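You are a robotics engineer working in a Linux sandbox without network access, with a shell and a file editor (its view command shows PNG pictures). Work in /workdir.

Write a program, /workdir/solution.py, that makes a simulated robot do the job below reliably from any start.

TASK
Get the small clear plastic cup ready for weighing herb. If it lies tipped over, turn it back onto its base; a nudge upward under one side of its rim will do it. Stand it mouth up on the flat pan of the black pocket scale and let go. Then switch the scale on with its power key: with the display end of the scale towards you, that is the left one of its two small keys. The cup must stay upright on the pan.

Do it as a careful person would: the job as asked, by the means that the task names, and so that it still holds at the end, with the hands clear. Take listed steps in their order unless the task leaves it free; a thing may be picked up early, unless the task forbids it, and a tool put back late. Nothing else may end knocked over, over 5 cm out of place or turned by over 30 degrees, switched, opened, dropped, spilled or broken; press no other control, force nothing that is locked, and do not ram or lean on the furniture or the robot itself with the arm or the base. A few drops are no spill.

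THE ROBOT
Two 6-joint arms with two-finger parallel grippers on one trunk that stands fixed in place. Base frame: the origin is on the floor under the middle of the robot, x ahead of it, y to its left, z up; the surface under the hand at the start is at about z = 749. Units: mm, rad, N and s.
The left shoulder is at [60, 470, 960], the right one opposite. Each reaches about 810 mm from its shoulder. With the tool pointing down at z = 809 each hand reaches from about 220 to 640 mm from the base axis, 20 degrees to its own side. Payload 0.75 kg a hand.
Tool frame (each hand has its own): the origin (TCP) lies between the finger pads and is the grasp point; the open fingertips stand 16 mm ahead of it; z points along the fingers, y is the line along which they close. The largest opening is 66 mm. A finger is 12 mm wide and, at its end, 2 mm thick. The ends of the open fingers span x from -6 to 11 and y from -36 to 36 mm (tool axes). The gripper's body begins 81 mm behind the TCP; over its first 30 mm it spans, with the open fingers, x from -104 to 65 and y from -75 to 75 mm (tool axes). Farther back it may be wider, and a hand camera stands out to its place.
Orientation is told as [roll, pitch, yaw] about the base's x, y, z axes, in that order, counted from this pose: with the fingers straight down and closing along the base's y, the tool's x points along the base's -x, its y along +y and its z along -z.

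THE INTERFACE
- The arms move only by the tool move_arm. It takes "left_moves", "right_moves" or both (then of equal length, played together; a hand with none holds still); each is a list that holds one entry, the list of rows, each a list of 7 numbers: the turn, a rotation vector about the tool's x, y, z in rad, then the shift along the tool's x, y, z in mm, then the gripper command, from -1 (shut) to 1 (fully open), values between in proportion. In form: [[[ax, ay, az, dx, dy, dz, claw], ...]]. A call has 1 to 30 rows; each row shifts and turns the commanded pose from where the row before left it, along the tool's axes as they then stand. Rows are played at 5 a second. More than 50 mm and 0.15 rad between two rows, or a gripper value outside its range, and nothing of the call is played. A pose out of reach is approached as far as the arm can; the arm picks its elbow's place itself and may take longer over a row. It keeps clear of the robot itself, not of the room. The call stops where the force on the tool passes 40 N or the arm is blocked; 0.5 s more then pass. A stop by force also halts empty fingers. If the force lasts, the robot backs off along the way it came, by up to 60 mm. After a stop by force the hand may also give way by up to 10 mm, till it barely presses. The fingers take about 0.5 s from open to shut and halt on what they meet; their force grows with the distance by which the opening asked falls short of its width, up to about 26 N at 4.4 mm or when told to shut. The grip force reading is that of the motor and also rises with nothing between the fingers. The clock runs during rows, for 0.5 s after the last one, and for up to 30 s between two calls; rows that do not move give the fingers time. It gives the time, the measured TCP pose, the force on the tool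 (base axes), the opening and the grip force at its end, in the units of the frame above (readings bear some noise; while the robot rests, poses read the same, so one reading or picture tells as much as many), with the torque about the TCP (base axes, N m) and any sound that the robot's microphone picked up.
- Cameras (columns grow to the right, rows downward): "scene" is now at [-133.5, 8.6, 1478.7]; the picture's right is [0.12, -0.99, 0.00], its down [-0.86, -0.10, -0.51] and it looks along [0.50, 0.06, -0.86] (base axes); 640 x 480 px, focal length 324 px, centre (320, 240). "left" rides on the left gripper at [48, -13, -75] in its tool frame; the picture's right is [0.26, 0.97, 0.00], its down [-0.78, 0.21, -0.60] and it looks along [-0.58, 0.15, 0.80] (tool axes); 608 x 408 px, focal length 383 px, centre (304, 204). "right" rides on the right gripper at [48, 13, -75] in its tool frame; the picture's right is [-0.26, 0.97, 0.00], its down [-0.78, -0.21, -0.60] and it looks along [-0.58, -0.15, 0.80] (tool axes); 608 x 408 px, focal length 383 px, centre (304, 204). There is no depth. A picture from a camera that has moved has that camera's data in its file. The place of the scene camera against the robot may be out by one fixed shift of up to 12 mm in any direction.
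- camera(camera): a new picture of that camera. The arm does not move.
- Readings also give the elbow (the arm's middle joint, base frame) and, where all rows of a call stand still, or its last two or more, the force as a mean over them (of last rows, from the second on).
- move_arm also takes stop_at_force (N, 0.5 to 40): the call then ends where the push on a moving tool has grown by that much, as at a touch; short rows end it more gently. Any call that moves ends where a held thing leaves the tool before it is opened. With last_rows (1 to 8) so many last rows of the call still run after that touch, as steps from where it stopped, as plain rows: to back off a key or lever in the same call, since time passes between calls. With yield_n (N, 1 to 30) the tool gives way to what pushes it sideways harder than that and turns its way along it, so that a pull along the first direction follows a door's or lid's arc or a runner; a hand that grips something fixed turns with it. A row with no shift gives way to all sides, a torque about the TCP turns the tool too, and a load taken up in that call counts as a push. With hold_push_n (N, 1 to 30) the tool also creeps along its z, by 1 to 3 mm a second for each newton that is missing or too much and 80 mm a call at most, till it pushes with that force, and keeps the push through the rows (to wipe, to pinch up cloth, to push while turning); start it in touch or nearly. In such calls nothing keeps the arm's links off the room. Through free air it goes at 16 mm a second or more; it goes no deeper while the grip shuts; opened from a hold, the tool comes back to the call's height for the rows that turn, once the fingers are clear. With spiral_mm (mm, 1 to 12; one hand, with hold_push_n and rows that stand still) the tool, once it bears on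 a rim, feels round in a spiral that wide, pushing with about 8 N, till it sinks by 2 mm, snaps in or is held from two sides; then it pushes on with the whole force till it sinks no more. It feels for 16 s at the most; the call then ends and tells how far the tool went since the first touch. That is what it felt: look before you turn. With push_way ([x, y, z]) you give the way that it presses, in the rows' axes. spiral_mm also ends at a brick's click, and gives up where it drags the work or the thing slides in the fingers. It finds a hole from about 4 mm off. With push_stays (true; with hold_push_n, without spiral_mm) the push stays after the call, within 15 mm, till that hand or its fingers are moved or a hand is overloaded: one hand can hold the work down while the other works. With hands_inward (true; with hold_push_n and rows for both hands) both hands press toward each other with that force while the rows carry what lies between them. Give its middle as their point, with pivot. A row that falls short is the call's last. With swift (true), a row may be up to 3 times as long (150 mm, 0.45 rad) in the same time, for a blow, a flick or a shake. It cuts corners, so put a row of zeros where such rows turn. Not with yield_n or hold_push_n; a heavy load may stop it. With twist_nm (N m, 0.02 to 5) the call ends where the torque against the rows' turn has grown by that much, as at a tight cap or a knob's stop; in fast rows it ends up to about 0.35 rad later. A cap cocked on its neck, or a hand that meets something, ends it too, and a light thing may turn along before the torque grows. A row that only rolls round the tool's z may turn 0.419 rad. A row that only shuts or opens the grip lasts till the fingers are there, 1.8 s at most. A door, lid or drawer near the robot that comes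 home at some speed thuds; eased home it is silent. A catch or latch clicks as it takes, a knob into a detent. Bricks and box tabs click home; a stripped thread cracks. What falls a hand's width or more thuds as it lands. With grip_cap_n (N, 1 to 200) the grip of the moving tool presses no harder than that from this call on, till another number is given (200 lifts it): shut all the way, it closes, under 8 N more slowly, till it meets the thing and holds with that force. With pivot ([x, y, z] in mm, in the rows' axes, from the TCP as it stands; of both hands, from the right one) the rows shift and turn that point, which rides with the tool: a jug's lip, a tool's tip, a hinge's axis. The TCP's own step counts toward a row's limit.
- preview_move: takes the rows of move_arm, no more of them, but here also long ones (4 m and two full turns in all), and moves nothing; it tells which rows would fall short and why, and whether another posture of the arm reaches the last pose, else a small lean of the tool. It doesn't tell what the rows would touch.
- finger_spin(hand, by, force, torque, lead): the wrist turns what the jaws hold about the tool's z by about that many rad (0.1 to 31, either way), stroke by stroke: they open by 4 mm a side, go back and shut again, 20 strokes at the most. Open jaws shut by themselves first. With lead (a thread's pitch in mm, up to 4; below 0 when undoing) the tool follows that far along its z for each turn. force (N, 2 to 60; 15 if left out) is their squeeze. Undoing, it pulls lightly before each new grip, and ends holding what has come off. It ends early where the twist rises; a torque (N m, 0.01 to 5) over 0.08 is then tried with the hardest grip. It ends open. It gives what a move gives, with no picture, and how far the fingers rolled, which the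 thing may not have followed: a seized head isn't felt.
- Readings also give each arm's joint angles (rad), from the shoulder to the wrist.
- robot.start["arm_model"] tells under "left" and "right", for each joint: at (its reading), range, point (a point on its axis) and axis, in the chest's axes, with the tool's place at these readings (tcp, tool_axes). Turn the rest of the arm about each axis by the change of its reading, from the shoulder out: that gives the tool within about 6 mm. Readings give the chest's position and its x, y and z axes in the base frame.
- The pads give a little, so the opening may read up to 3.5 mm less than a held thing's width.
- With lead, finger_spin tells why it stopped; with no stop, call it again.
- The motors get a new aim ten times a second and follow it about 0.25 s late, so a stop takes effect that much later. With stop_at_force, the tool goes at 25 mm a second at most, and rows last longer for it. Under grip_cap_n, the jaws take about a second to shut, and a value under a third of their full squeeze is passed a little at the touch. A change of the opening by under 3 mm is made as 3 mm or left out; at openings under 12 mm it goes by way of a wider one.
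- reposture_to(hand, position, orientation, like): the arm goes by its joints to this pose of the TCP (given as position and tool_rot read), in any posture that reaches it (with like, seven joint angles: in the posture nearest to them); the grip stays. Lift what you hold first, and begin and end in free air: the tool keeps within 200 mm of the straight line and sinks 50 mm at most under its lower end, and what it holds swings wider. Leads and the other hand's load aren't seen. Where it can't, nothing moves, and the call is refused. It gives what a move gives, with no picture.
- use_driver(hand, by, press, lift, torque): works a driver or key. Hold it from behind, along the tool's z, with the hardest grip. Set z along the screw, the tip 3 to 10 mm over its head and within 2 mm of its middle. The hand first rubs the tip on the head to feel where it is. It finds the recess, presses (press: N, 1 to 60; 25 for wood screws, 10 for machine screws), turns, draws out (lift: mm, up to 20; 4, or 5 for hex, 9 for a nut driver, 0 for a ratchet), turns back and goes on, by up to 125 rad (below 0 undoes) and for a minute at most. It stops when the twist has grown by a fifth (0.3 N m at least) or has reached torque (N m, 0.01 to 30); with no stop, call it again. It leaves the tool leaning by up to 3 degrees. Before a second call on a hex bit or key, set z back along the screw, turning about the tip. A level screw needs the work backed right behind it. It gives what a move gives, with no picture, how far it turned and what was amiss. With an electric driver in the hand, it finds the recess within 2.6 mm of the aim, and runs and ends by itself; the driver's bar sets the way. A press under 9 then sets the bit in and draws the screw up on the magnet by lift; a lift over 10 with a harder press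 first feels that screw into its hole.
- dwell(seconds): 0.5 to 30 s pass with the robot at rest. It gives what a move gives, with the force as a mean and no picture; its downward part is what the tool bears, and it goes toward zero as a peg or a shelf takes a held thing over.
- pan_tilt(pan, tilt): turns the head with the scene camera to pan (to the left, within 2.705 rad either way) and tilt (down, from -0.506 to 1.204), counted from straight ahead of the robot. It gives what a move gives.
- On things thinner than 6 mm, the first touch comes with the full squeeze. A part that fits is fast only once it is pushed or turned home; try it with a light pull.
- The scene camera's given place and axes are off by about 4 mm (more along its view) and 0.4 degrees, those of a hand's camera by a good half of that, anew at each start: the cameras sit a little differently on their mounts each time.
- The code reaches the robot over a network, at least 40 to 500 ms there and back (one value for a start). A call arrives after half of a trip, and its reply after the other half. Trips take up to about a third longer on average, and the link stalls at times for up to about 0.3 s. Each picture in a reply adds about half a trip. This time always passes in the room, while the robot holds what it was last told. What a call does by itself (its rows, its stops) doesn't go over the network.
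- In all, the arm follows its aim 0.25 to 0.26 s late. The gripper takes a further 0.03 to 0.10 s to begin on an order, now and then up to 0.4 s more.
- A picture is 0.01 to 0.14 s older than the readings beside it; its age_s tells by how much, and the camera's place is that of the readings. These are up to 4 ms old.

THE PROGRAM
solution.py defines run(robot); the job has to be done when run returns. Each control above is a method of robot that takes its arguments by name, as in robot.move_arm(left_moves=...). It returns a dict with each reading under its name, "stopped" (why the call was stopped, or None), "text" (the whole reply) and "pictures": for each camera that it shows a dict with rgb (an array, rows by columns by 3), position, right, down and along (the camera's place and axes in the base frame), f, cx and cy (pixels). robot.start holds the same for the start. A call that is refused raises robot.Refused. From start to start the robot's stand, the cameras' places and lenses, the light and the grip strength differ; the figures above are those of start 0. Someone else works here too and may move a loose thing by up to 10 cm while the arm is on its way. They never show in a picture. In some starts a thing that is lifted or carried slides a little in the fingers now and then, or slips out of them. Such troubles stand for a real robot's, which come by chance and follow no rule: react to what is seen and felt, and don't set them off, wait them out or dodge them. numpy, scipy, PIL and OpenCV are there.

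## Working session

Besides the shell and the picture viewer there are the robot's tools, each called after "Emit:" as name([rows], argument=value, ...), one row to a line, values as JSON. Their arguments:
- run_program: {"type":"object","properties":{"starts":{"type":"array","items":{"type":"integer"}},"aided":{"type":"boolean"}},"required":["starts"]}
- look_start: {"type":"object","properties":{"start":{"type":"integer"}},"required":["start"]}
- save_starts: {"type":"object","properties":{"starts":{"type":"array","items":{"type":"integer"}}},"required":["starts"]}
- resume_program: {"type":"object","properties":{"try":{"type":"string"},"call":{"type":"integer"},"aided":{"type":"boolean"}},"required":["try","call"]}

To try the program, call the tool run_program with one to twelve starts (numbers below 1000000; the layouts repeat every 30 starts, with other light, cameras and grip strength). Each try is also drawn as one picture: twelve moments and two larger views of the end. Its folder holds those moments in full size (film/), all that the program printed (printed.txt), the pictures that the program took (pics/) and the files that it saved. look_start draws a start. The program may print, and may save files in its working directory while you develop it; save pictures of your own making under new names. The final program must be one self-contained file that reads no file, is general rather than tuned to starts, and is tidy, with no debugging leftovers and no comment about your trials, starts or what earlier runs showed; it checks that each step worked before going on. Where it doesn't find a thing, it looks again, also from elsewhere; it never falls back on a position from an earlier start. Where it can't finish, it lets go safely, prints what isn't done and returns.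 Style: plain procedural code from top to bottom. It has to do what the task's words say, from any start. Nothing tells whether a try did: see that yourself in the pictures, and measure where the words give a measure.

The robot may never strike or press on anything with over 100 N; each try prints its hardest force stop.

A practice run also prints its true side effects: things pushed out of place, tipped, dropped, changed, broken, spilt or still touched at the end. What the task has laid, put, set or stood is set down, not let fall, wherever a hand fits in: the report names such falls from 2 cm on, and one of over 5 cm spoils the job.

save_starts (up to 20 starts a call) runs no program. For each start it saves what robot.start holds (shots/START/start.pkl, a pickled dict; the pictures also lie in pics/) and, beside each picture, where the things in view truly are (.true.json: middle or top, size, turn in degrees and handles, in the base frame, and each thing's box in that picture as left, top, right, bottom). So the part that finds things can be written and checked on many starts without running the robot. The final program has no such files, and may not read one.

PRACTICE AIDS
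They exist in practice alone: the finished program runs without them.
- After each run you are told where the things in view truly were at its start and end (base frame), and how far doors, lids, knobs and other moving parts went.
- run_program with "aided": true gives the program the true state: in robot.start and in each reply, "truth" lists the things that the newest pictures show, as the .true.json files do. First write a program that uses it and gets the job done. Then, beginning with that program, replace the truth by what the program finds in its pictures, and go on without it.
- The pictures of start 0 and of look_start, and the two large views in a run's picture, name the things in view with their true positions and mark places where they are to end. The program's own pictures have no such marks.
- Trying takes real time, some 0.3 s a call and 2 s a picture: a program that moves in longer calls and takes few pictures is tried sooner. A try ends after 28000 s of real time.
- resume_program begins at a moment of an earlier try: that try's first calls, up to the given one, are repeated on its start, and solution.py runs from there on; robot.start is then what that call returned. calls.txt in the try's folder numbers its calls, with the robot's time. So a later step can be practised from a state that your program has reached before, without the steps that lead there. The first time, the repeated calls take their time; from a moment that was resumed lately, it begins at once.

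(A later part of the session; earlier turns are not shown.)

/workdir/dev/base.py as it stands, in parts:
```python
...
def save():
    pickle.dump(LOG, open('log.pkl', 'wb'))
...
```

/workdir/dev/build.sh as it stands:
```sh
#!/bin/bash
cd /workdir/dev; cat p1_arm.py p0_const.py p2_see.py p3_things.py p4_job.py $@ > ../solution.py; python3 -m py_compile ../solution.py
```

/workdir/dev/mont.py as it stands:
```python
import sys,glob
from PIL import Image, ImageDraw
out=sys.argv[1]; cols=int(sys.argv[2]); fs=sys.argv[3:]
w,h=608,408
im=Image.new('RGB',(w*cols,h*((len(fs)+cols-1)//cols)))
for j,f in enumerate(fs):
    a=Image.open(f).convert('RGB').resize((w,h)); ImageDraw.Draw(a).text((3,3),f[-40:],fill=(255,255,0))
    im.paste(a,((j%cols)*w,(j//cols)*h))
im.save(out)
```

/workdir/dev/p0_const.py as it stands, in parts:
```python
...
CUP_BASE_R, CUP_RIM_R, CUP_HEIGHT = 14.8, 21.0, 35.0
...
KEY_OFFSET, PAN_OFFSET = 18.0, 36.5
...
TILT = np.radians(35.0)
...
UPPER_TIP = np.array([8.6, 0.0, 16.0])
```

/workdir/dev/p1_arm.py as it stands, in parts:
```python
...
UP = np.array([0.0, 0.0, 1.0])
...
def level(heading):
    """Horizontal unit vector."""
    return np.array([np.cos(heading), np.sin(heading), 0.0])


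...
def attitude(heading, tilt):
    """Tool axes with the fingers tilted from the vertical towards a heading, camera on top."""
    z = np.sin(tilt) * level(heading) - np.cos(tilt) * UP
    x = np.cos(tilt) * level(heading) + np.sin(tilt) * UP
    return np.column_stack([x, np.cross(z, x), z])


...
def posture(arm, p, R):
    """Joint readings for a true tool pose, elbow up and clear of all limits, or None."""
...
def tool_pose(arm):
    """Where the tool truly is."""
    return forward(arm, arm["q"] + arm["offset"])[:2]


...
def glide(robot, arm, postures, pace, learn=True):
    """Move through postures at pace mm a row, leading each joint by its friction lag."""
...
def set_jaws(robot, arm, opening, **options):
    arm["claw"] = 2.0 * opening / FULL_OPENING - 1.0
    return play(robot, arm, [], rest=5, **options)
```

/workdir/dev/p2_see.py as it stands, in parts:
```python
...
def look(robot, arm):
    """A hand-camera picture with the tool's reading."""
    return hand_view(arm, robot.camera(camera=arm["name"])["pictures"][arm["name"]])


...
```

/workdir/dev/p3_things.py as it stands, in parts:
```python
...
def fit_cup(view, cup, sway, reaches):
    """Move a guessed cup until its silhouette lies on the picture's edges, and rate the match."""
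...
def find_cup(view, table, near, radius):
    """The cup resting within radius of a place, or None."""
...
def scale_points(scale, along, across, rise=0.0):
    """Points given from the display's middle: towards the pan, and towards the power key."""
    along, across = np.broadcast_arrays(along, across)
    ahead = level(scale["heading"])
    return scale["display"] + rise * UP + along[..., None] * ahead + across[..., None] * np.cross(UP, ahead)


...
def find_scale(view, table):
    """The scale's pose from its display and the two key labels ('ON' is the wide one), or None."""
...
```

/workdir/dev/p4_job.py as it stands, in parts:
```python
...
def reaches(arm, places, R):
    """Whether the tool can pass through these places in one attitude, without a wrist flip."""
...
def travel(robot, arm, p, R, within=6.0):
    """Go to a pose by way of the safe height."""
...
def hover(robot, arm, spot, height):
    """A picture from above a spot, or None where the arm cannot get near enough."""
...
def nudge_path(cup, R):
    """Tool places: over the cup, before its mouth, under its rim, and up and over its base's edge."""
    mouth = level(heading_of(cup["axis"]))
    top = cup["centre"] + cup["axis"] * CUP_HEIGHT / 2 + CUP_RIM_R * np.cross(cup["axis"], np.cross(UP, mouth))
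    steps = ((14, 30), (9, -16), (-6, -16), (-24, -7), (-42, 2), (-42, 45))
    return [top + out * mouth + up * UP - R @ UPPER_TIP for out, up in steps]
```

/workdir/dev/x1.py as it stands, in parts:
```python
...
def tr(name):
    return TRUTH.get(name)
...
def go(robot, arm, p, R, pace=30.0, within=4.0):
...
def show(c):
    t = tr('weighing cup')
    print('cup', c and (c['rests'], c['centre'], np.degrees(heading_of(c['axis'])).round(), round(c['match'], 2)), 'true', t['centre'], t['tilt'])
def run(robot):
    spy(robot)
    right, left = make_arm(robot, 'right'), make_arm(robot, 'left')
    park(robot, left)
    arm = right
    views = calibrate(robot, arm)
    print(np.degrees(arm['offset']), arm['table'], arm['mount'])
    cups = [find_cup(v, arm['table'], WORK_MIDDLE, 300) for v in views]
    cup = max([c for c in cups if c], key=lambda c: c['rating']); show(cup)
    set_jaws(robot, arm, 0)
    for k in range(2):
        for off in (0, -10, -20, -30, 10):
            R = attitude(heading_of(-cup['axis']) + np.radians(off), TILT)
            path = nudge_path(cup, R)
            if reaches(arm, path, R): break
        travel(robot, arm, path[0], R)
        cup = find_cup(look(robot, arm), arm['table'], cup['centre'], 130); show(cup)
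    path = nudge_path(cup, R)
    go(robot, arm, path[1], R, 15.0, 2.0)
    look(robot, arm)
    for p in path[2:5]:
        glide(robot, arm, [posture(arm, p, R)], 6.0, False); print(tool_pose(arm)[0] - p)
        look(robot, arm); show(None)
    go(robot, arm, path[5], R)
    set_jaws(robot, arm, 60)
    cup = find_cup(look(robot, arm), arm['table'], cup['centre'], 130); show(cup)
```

View /tmp/m.png

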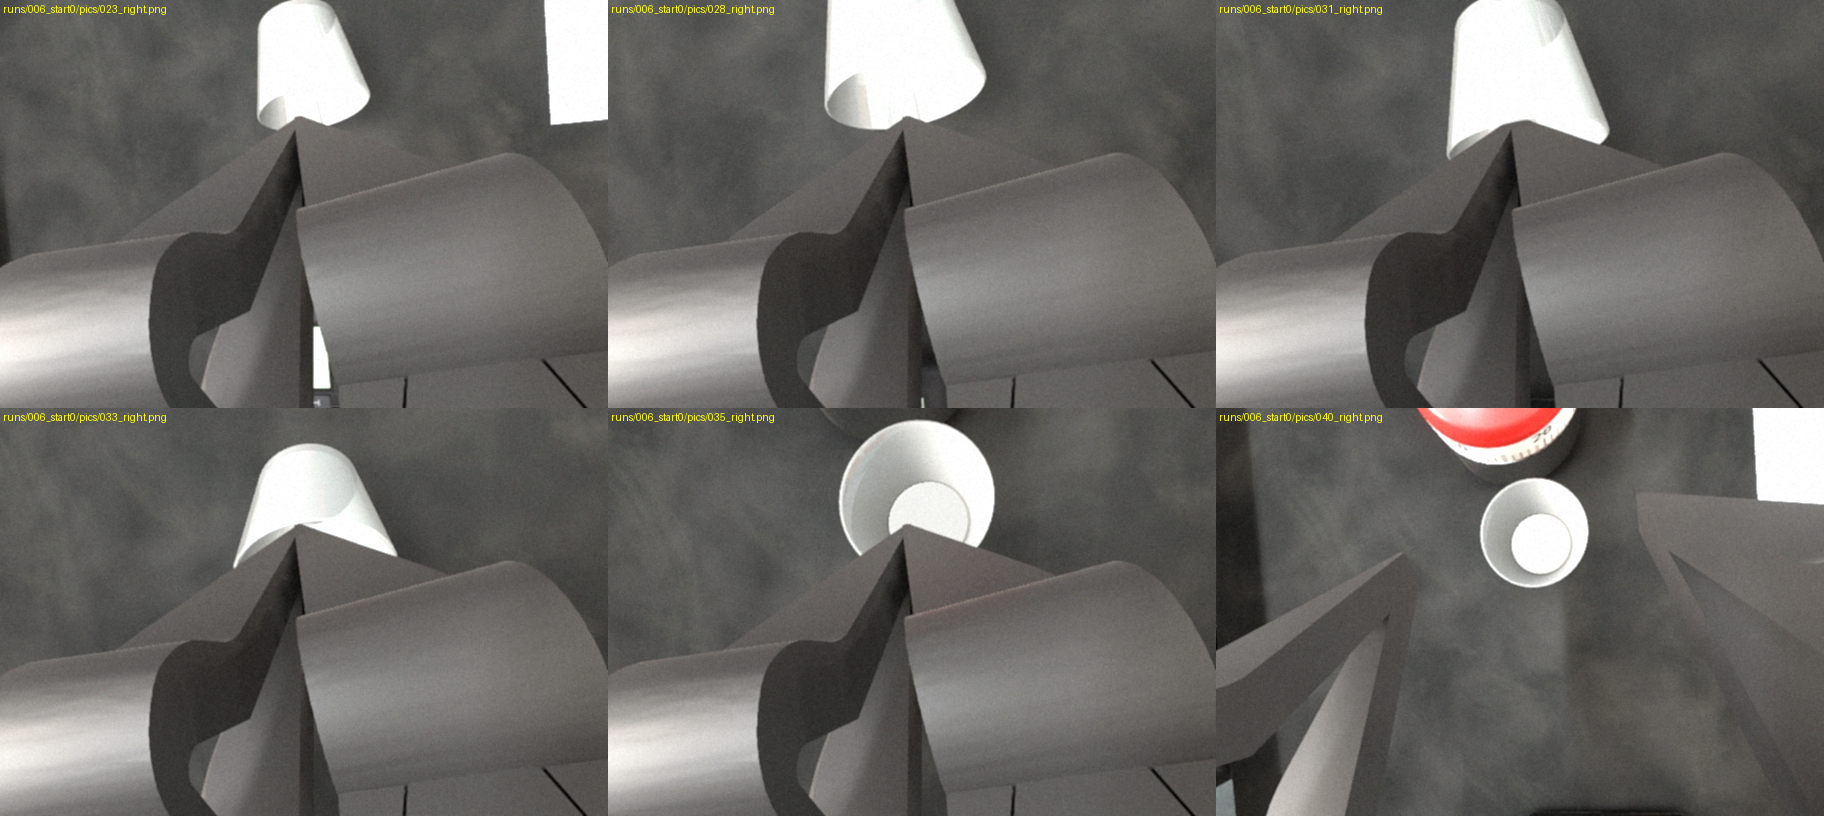

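```bash
cd /workdir; python3 - <<'E'
s=open('dev/p4_job.py').read()
s=s.replace("steps = ((14, 30), (9, -16), (-6, -16), (-24, -7), (-42, 2), (-42, 45))","steps = ((12, 38), (12, -21), (-2, -21), (-13, -11), (-26, -4), (-42, 0), (-42, 45))")
open('dev/p4_job.py','w').write(s)
s=open('dev/x1.py').read()
s=s[:s.index('    path = nudge_path(cup, R)\n    go(')]
s=s.replace("    set_jaws(robot, arm, 0)\n","""    scales = [find_scale(v, arm['table']) for v in views]; print(scales)
    scale = [s for s in scales if s][-1]
    set_jaws(robot, arm, 0)
""").replace('for k in range(2)','for k in range(1)')
s+='''    path = nudge_path(cup, R)
    go(robot, arm, path[1], R, 15.0, 2.0)
    glide(robot, arm, [posture(arm, p, R) for p in path[2:6]], 6.0, False)
    go(robot, arm, path[6], R)
    set_jaws(robot, arm, 58)
    cup = find_cup(look(robot, arm), arm['table'], cup['centre'], 130); show(cup)
    hold = np.array([2.0, 0, 0])
    for h in (90, 80, 70, 65):
        R = attitude(np.radians(h), TILT)
        p = cup['centre'] + UP * CUP_HEIGHT / 2 - R @ hold
        if reaches(arm, [p, p + 40 * UP], R): break
    go(robot, arm, p + 25 * UP, R, 20, 2.0)
    cup = find_cup(look(robot, arm), arm['table'], cup['centre'], 130); show(cup)
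    p = cup['centre'] + UP * CUP_HEIGHT / 2 - R @ hold
    go(robot, arm, p, R, 12, 1.5)
    v = look(robot, arm)
    set_jaws(robot, arm, 0, grip_cap_n=5); print(arm['width'], arm['said'][-300:])
    v = look(robot, arm); show(None)
    def held(v):
        c = fit_cup(v, {'centre': v['p'] + v['R'] @ hold - UP * CUP_HEIGHT / 2, 'axis': UP, 'rests': 'held'}, (0.02, 0.02, 0.02), (8, 5, 3, 2, 1.5))
        print('held', v['R'].T @ (c['centre'] + UP * CUP_HEIGHT / 2 - v['p']), c['match'], c['shown'], arm['width']); show(c)
        return c
    held(v)
    go(robot, arm, p + 26 * UP, R, 10, 4)
    held(look(robot, arm))
    R = attitude(np.radians(90), TILT)
    p = scale['display'] * [1, 1, 0] + UP * (p[2] + 26) - 42 * level(np.radians(90))
    go(robot, arm, p, R, 20, 6)
    v = look(robot, arm); c = held(v)
    s = find_scale(v, arm['table']); print(s)
    scale = s or scale
    pan = scale_points(scale, PAN_OFFSET, 0.0, 1.0)
    p = pan + v['p'] - c['centre'] + UP * CUP_HEIGHT / 2
    go(robot, arm, p + 8 * UP, R, 15, 1.5)
    held(look(robot, arm))
    glide(robot, arm, [posture(arm, p - 3 * UP, R)], 4, False); print(tool_pose(arm)[0] - p)
    held(look(robot, arm))
    set_jaws(robot, arm, 58)
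    go(robot, arm, p + 70 * UP, R, 15, 6)
    v = look(robot, arm)
    show(find_cup(v, arm['table'], pan, 100)); print(pan, tr('scale pan'))
    set_jaws(robot, arm, 0)
    R = attitude(scale['heading'] + np.pi, np.radians(-12))
    key = scale_points(scale, 0.0, KEY_OFFSET)
    travel(robot, arm, key + 30 * UP - R @ UPPER_TIP, R, 3.0)
    s = find_scale(look(robot, arm), arm['table']); print(s)
    scale = s or scale
    key = scale_points(scale, 0.0, KEY_OFFSET)
    go(robot, arm, key + 8 * UP - R @ UPPER_TIP, R, 10, 1.0)
    s = find_scale(look(robot, arm), arm['table']); print(s)
    for d in (2, -1, -4, -8, -12):
        p = key + d * UP - R @ UPPER_TIP
        q0 = arm['q']; arm['q'] = posture(arm, p + 3 * UP, R)
        glide(robot, arm, [posture(arm, p, R)], 4, False); look(robot, arm)
        print(d, tool_pose(arm)[0] + R @ UPPER_TIP - key, tr('scale power key')['now'], [l for l in arm['said'].split('\\n') if 'ound' in l or 'right_ft_force' in l])
    go(robot, arm, key + 30 * UP - R @ UPPER_TIP, R, 10, 4.0)
    s = find_scale(look(robot, arm), arm['table']); print(s)
    hover(robot, arm, key, 110)
'''
open('dev/x1.py','w').write(s)
E
dev/build.sh x1.py
```

```text
(no output)
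```

Emit:
run_program(starts=[0,1], aided=true)

```text
start 0: the program ran to its end; ended at 97 s after 69 calls; force stops 0; side effects: none; picture: runs/007_start0/film.png
truly, at the start (base frame, mm): weighing cup middle [363.0, 65.0, 767.0], turned -158.0 degrees; scale pan top [393.0, -50.0, 763.0], turned -90.0 degrees; scale power key middle [356.0, -32.0, 761.0], slid to -0.0 (shut 0.0, open 1.0); dial middle [350.0, 160.0, 797.0], turned to -0.0 degrees (shut 0.0, open 355.0); scale tare key middle [356.0, -68.0, 761.0], slid to -0.0 (shut 0.0, open 1.0); pocket scale middle [380.0, -50.0, 756.0], turned -90.0 degrees; kitchen timer middle [350.0, 160.0, 766.0], turned -90.0 degrees; spare plastic liner sheet middle [565.0, 121.0, 749.0], its own corners [[455.0, 206.0, 749.0], [455.0, 36.0, 749.0], [675.0, 37.0, 750.0], [675.0, 206.0, 749.0]], 100% lying open; tea bag middle [510.0, 295.0, 753.0]; wooden pestle middle [613.0, -273.0, 766.0], turned 16.0 degrees; tea bag middle [600.0, 285.0, 753.0]
truly, at the end (base frame, mm): weighing cup middle [395.0, -49.0, 781.0], turned -118.0 degrees; scale pan top [393.0, -49.0, 763.0], turned -90.0 degrees; pocket scale middle [381.0, -49.0, 756.0], turned -90.0 degrees; dial middle [350.0, 160.0, 797.0], turned to -0.0 degrees (shut 0.0, open 355.0); kitchen timer middle [350.0, 160.0, 766.0], turned -90.0 degrees; spare plastic liner sheet middle [565.0, 121.0, 749.0], its own corners [[455.0, 206.0, 749.0], [455.0, 36.0, 749.0], [675.0, 37.0, 750.0], [675.0, 206.0, 749.0]], 100% lying open; tea bag middle [510.0, 295.0, 753.0]; wooden pestle middle [613.0, -273.0, 766.0], turned 16.0 degrees; sealed sachet middle [717.0, -50.0, 797.0], turned -94.0 degrees; sealed sachet middle [718.0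, -45.0, 795.0], turned -94.0 degrees; sealed sachet middle [718.0, -40.0, 797.0], turned -94.0 degrees; sealed sachet middle [718.0, -36.0, 796.0], turned -94.0 degrees; sealed sachet middle [719.0, -28.0, 797.0], turned -94.0 degrees; sealed sachet middle [720.0, -32.0, 796.0], turned -94.0 degrees; sealed sachet middle [719.0, -24.0, 795.0], turned -94.0 degrees; sealed sachet middle [720.0, -11.0, 797.0], turned -94.0 degrees
truly, parts that move: scale power key slides from 0 (shut) to 1 (open) mm: -0 at the start, -0 to 1 on the way, -0 at the end; dial turns from 0 (shut) to 355 (open) degrees: -0 at the start, -0 to -0 on the way, -0 at the end; scale tare key slides from 0 (shut) to 1 (open) mm: -0 at the start, -0 to -0 on the way, -0 at the end

39.0 6
right_joint angles: [1.012, 0.965, 0.0, 1.077, 0.457, 0.667, 2.217]
right_elbow: [208.8, -231.8, 1082.0]
right joints allow a turn about the tool's z of: [0.873, -5.236]
chest position: [0.1, 0.2, 960.1]
chest axes: [[1.0, 0.0, 0.0], [0.0, 1.0, 0.0], [0.0, 0.0, 1.0]]
head pan, tilt: [0.117, 1.038]
cup None true [360.0, 99.0, 766.0] 0
held [0.9 0.  1.2] 0.9791666666666666 0.6666666666666666 39.0
cup ('held', array([351.2, 110.9, 765.7]), np.float64(-164.0), 0.98) true [360.0, 99.0, 766.0] 0
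go [349.1 108.9 809. ] [ 0.5 -1.2  0.5]
held [1.  0.1 1.1] 1.0 0.6527777777777778 39.0
cup ('held', array([349.7, 109.9, 792.2]), np.float64(-163.0), 1.0) true [358.0, 98.0, 793.0] 0
go [352.4 -80.5 809. ] [0.8 0.6 5.8]
held [0.9 0.1 1.3] 0.9148936170212766 0.6527777777777778 39.0
cup ('held', array([353.9, -78.5, 797.5]), np.float64(-146.0), 0.91) true [357.0, -91.0, 798.0] 1
None
go [388.7 -38.5 806.6] [-2.5 -1.6  0.3] [ 0.3 -0.3  0.2]
held [0.9 0.  1. ] 0.9375 0.6666666666666666 39.0
cup ('held', array([389.3, -36.5, 789.9]), np.float64(178.0), 0.94) true [394.0, -49.0, 790.0] 0
[ 1.5  0.  -0.7]
held [0.9 0.  1. ] 0.9791666666666666 0.6666666666666666 39.0
cup ('held', array([390.5, -36.4, 780.4]), np.float64(-157.0), 0.98) true [395.0, -49.0, 780.0] 0
go [388.7 -38.5 868.6] [-1.  -0.  -0.5]
cup ('upright', array([390.5, -36.6, 782.5]), np.float64(27.0), 1.0) true [395.0, -49.0, 781.0] 0
[388.8 -37.1 763.1] {'name': 'scale pan', 'top': [392.0, -50.0, 763.0], 'size': [43.0, 47.0], 'yaw': -90.0}
go [356.8 -20.3 809.5] [0.4 0.1 1.3]
{'display': array([351.1, -39.8, 762.1]), 'heading': 0.03749160688121944, 'dbg': (array([0.4, 0.4], dtype=float32), np.float64(1.12), np.float64(-0.49))}
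go [355.5 -21.7 787.6] [0.9 0.5 1. ] [-1.  -0.8 -2.3] [-0.7 -0.6 -1.1] [1.  0.3 1. ] [0.5 0.6 0.2]
{'display': array([351.1, -39.6, 761.8]), 'heading': 0.036383149020496, 'dbg': (array([0.3, 0.3], dtype=float32), np.float64(1.16), np.float64(-0.56))}
2 [-0.4 -0.3  2.4] -0.0 ['right_ft_force: [0.7, 1.6, 5.6]']
-1 [-0.2 -0.1 -0.6] -0.0 ['right_ft_force: [1.8, 3.3, 5.9]']
-4 [-0.2  0.  -1.7] 1.0 ['right_ft_force: [-2.0, -1.9, 8.4]']
-8 [-0.   1.6 -1.9] 1.0 ['right_ft_force: [1.2, 4.4, 12.7]']
-12 [ 0.4  2.1 -1.9] 1.0 ['right_ft_force: [-3.9, -4.6, 14.9]']
go [355.5 -21.7 809.6] [-0.  -0.8 -1. ]
{'display': array([352. , -38.7, 761.8]), 'heading': 0.028355306803379277, 'dbg': (array([0.4, 0.4], dtype=float32), np.float64(1.16), np.float64(-0.52))}
go [347.  -41.6 859. ] [ 1.1 -0.2 -0.4]

start 1: the program ran to its end; ended at 87 s after 74 calls; force stops 0; side effects: none; picture: runs/007_start1/film.png
truly, at the start (base frame, mm): weighing cup middle [463.0, 64.0, 767.0], turned -158.0 degrees; scale pan top [492.0, -50.0, 763.0], turned -90.0 degrees; dial middle [450.0, 160.0, 797.0], turned to -0.0 degrees (shut 0.0, open 355.0); kitchen timer middle [450.0, 160.0, 766.0], turned -90.0 degrees; scale tare key middle [456.0, -68.0, 761.0], slid to -0.0 (shut 0.0, open 1.0); pocket scale middle [480.0, -50.0, 756.0], turned -90.0 degrees; tea bag middle [610.0, 295.0, 753.0]
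truly, at the end (base frame, mm): weighing cup middle [494.0, -49.0, 781.0], turned -99.0 degrees; scale pan top [493.0, -50.0, 763.0], turned -90.0 degrees; scale tare key middle [456.0, -68.0, 761.0], slid to -0.0 (shut 0.0, open 1.0); pocket scale middle [480.0, -50.0, 756.0], turned -90.0 degrees; dial middle [450.0, 160.0, 797.0], turned to -0.0 degrees (shut 0.0, open 355.0); kitchen timer middle [450.0, 160.0, 766.0], turned -90.0 degrees; spare plastic liner sheet middle [665.0, 121.0, 749.0], its own corners [[555.0, 206.0, 749.0], [555.0, 36.0, 749.0], [775.0, 36.0, 750.0], [775.0, 206.0, 749.0]], 100% lying open; wooden pestle middle [713.0, -273.0, 766.0], turned 16.0 degrees; sealed sachet middle [815.0, -75.0, 795.0], turned -94.0 degrees; sealed sachet middle [816.0, -70.0, 797.0], turned -94.0 degrees; sealed sachet middle [816.0, -58.0, 797.0], turned -94.0 degrees; sealed sachet middle [815.0, -88.0, 797.0], turned -94.0 degrees; sealed sachet middle [816.0, -80.0, 797.0], turned -94.0 degrees; sealed sachet middle [816.0, -62.0, 796.0], turned -94.0 degrees; sealed sachet middle [817.0, -50.0, 797.0], turned -94.0 degrees; sealed sachet middle [816.0, -84.0, 797.0], turned -94.0 degrees
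truly, parts that move: dial turns from 0 (shut) to 355 (open) degrees: -0 at the start, -0 to -0 on the way, -0 at the end; scale tare key slides from 0 (shut) to 1 (open) mm: -0 at the start, -0 to -0 on the way, -0 at the end; scale power key slides from 0 (shut) to 1 (open) mm: -0 at the start, -0 to 1 on the way, -0 at the end
245.1, -237.9, 1032.0]
right joints allow a turn about the tool's z of: [0.349, -5.585]
chest position: [-0.1, 0.0, 959.9]
chest axes: [[1.0, 0.0, 0.0], [0.0, 1.0, 0.0], [0.0, 0.0, 1.0]]
head pan, tilt: [-0.01, 0.674]
cup None true [458.0, 102.0, 767.0] 0
held [-1.6 -0.3  0.3] 1.0 0.6527777777777778 37.8
cup ('held', array([463.3,  96.7, 766.4]), np.float64(177.0), 1.0) true [458.0, 102.0, 767.0] 0
go [463.3  94.6 809.4] [-0.3  1.6 -0.3]
held [-1.6 -0.3  0.3] 0.8936170212765957 0.6527777777777778 37.8
cup ('held', array([462.8,  97.1, 790.8]), np.float64(-180.0), 0.89) true [457.0, 102.0, 791.0] 0
go [459.7 -97.8 809.4] [-0.9  0.7  5. ]
held [-1.7 -0.3  0.3] 0.8721358428805237 0.6527777777777778 37.8
cup ('held', array([458.2, -96.7, 796.2]), np.float64(-149.0), 0.87) true [456.0, -91.0, 796.0] 1
None
go [496.5 -54.6 808.8] [-0.7  0.5 -1.5] [-0.7 -0.2 -1.7] [-0.5 -1.2 -0.7] [ 0.7 -0.3  0.4]
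held [-1.7 -0.3  0.2] 1.0 0.6527777777777778 37.8
cup ('held', array([496.6, -54.8, 790.8]), np.float64(-170.0), 1.0) true [494.0, -49.0, 791.0] 0
[ 1.  -0.2 -2. ]
held [-1.7 -0.3  0.2] 0.9787234042553191 0.6527777777777778 37.8
cup ('held', array([496.8, -54.6, 780.2]), np.float64(-164.0), 0.98) true [494.0, -48.0, 780.0] 0
go [496.5 -54.6 870.8] [-0.5  1.1 -1.7]
cup ('upright', array([497.1, -54.3, 782. ]), np.float64(-3.0), 0.97) true [494.0, -48.0, 781.0] 0
[496.2 -55.8 764.5] {'name': 'scale pan', 'top': [492.0, -50.0, 763.0], 'size': [43.0, 47.0], 'yaw': -90.0}
go [464.8 -37.8 811. ] [0.1 1.9 3.3] [-0.4  0.5 -0.4]
{'display': array([459.7, -57.1, 762.5]), 'heading': 0.0013077804274608251, 'dbg': (array([0.4, 0.4], dtype=float32), np.float64(1.22), np.float64(-0.51))}
go [464.7 -39.1 787.9] [ 1.  -0.3  1. ] [ 0.5 -0.5 -1.5] [-0.1 -0.7 -1.1] [-0.2 -0.3 -1.3] [0.4 0.4 0.2]
{'display': array([459.2, -57.3, 762.5]), 'heading': 0.0007101955650388181, 'dbg': (array([0.4, 0.4], dtype=float32), np.float64(1.27), np.float64(-0.55))}
2 [-0.   0.2  5. ] -0.0 ['right_ft_force: [1.5, 1.5, 6.5]']
-1 [-0.2 -0.1  0.7] -0.0 ['right_ft_force: [-1.9, -3.3, 4.3]']
-4 [ 0.2  0.5 -1.1] 0.6 ['right_ft_force: [-5.3, -6.7, 6.0]']
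-8 [ 0.5  0.9 -1.8] 1.0 ['right_ft_force: [-9.3, -9.4, 8.8]']
-12 [ 0.6  2.2 -1.9] 1.0 ['right_ft_force: [-13.4, -15.4, 12.6]']
go [464.7 -39.1 809.9] [ 0.2 -1.6 -1.6]
{'display': array([460. , -57.3, 762.1]), 'heading': -0.00019393791349209266, 'dbg': (array([0.4, 0.4], dtype=float32), np.float64(1.19), np.float64(-0.55))}
go [456.2 -58.8 859. ] [-0.2  0.3  2.3]
```

```bash
cd /workdir; python3 dev/mont.py /tmp/m.png 3 $(ls runs/007_start0/pics/0*_right.png | tail -17 | awk 'NR<=7||NR==9||NR==10||NR==14||NR>=16'); tail -12 runs/007_start0/calls.txt | cut -c1-300
```

```text
58 83.9 s camera
59 85.2 s move_arm
60 85.4 s camera
61 86.7 s move_arm
62 87.0 s camera
63 88.3 s move_arm
64 88.6 s camera
65 90.5 s move_arm
66 90.8 s camera
67 95.5 s move_arm
68 96.6 s move_arm
69 96.8 s camera
```

View /tmp/m.png

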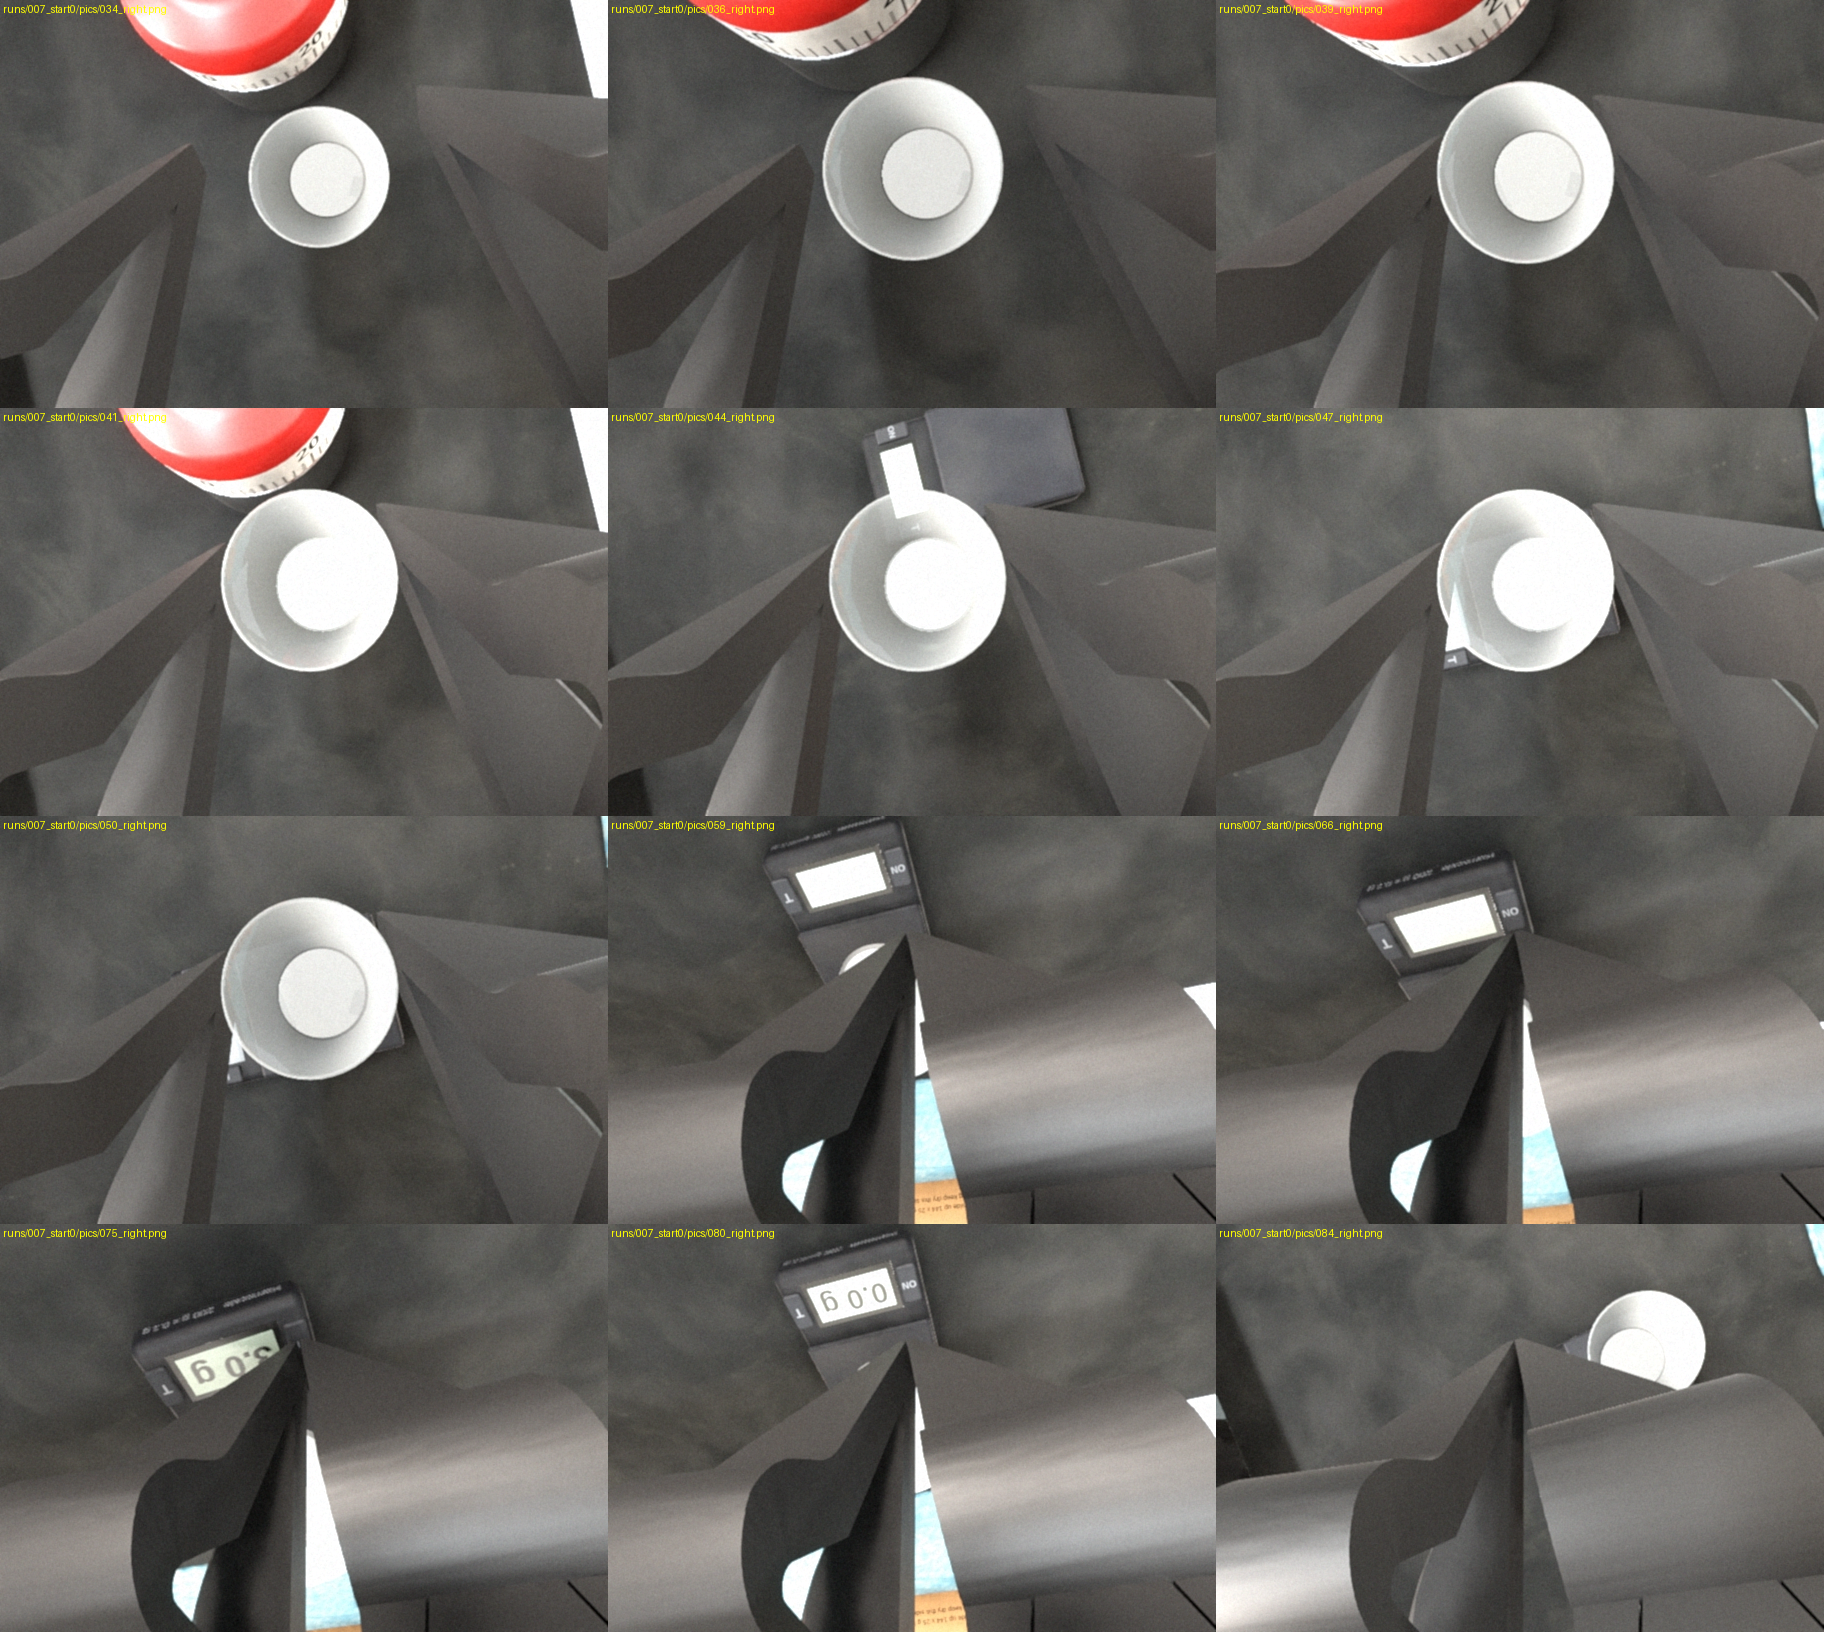

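```bash
cd /workdir; python3 - <<'E'
import glob
from PIL import Image
ims=[]
for d in ('007_start0','007_start1'):
    fs=sorted(glob.glob(f'runs/{d}/pics/0*_right.png'))[-8:-1]
    for f in fs: ims.append(Image.open(f).crop((110,0,370,200)).rotate(180).resize((390,300),Image.LANCZOS))
W=Image.new('RGB',(390*4,300*4))
for i,im in enumerate(ims):
    k=i if i<7 else i+1
    W.paste(im,((k%4)*390,(k//4)*300))
W.save('/tmp/m.png')
E
```

```text
(no output)
```

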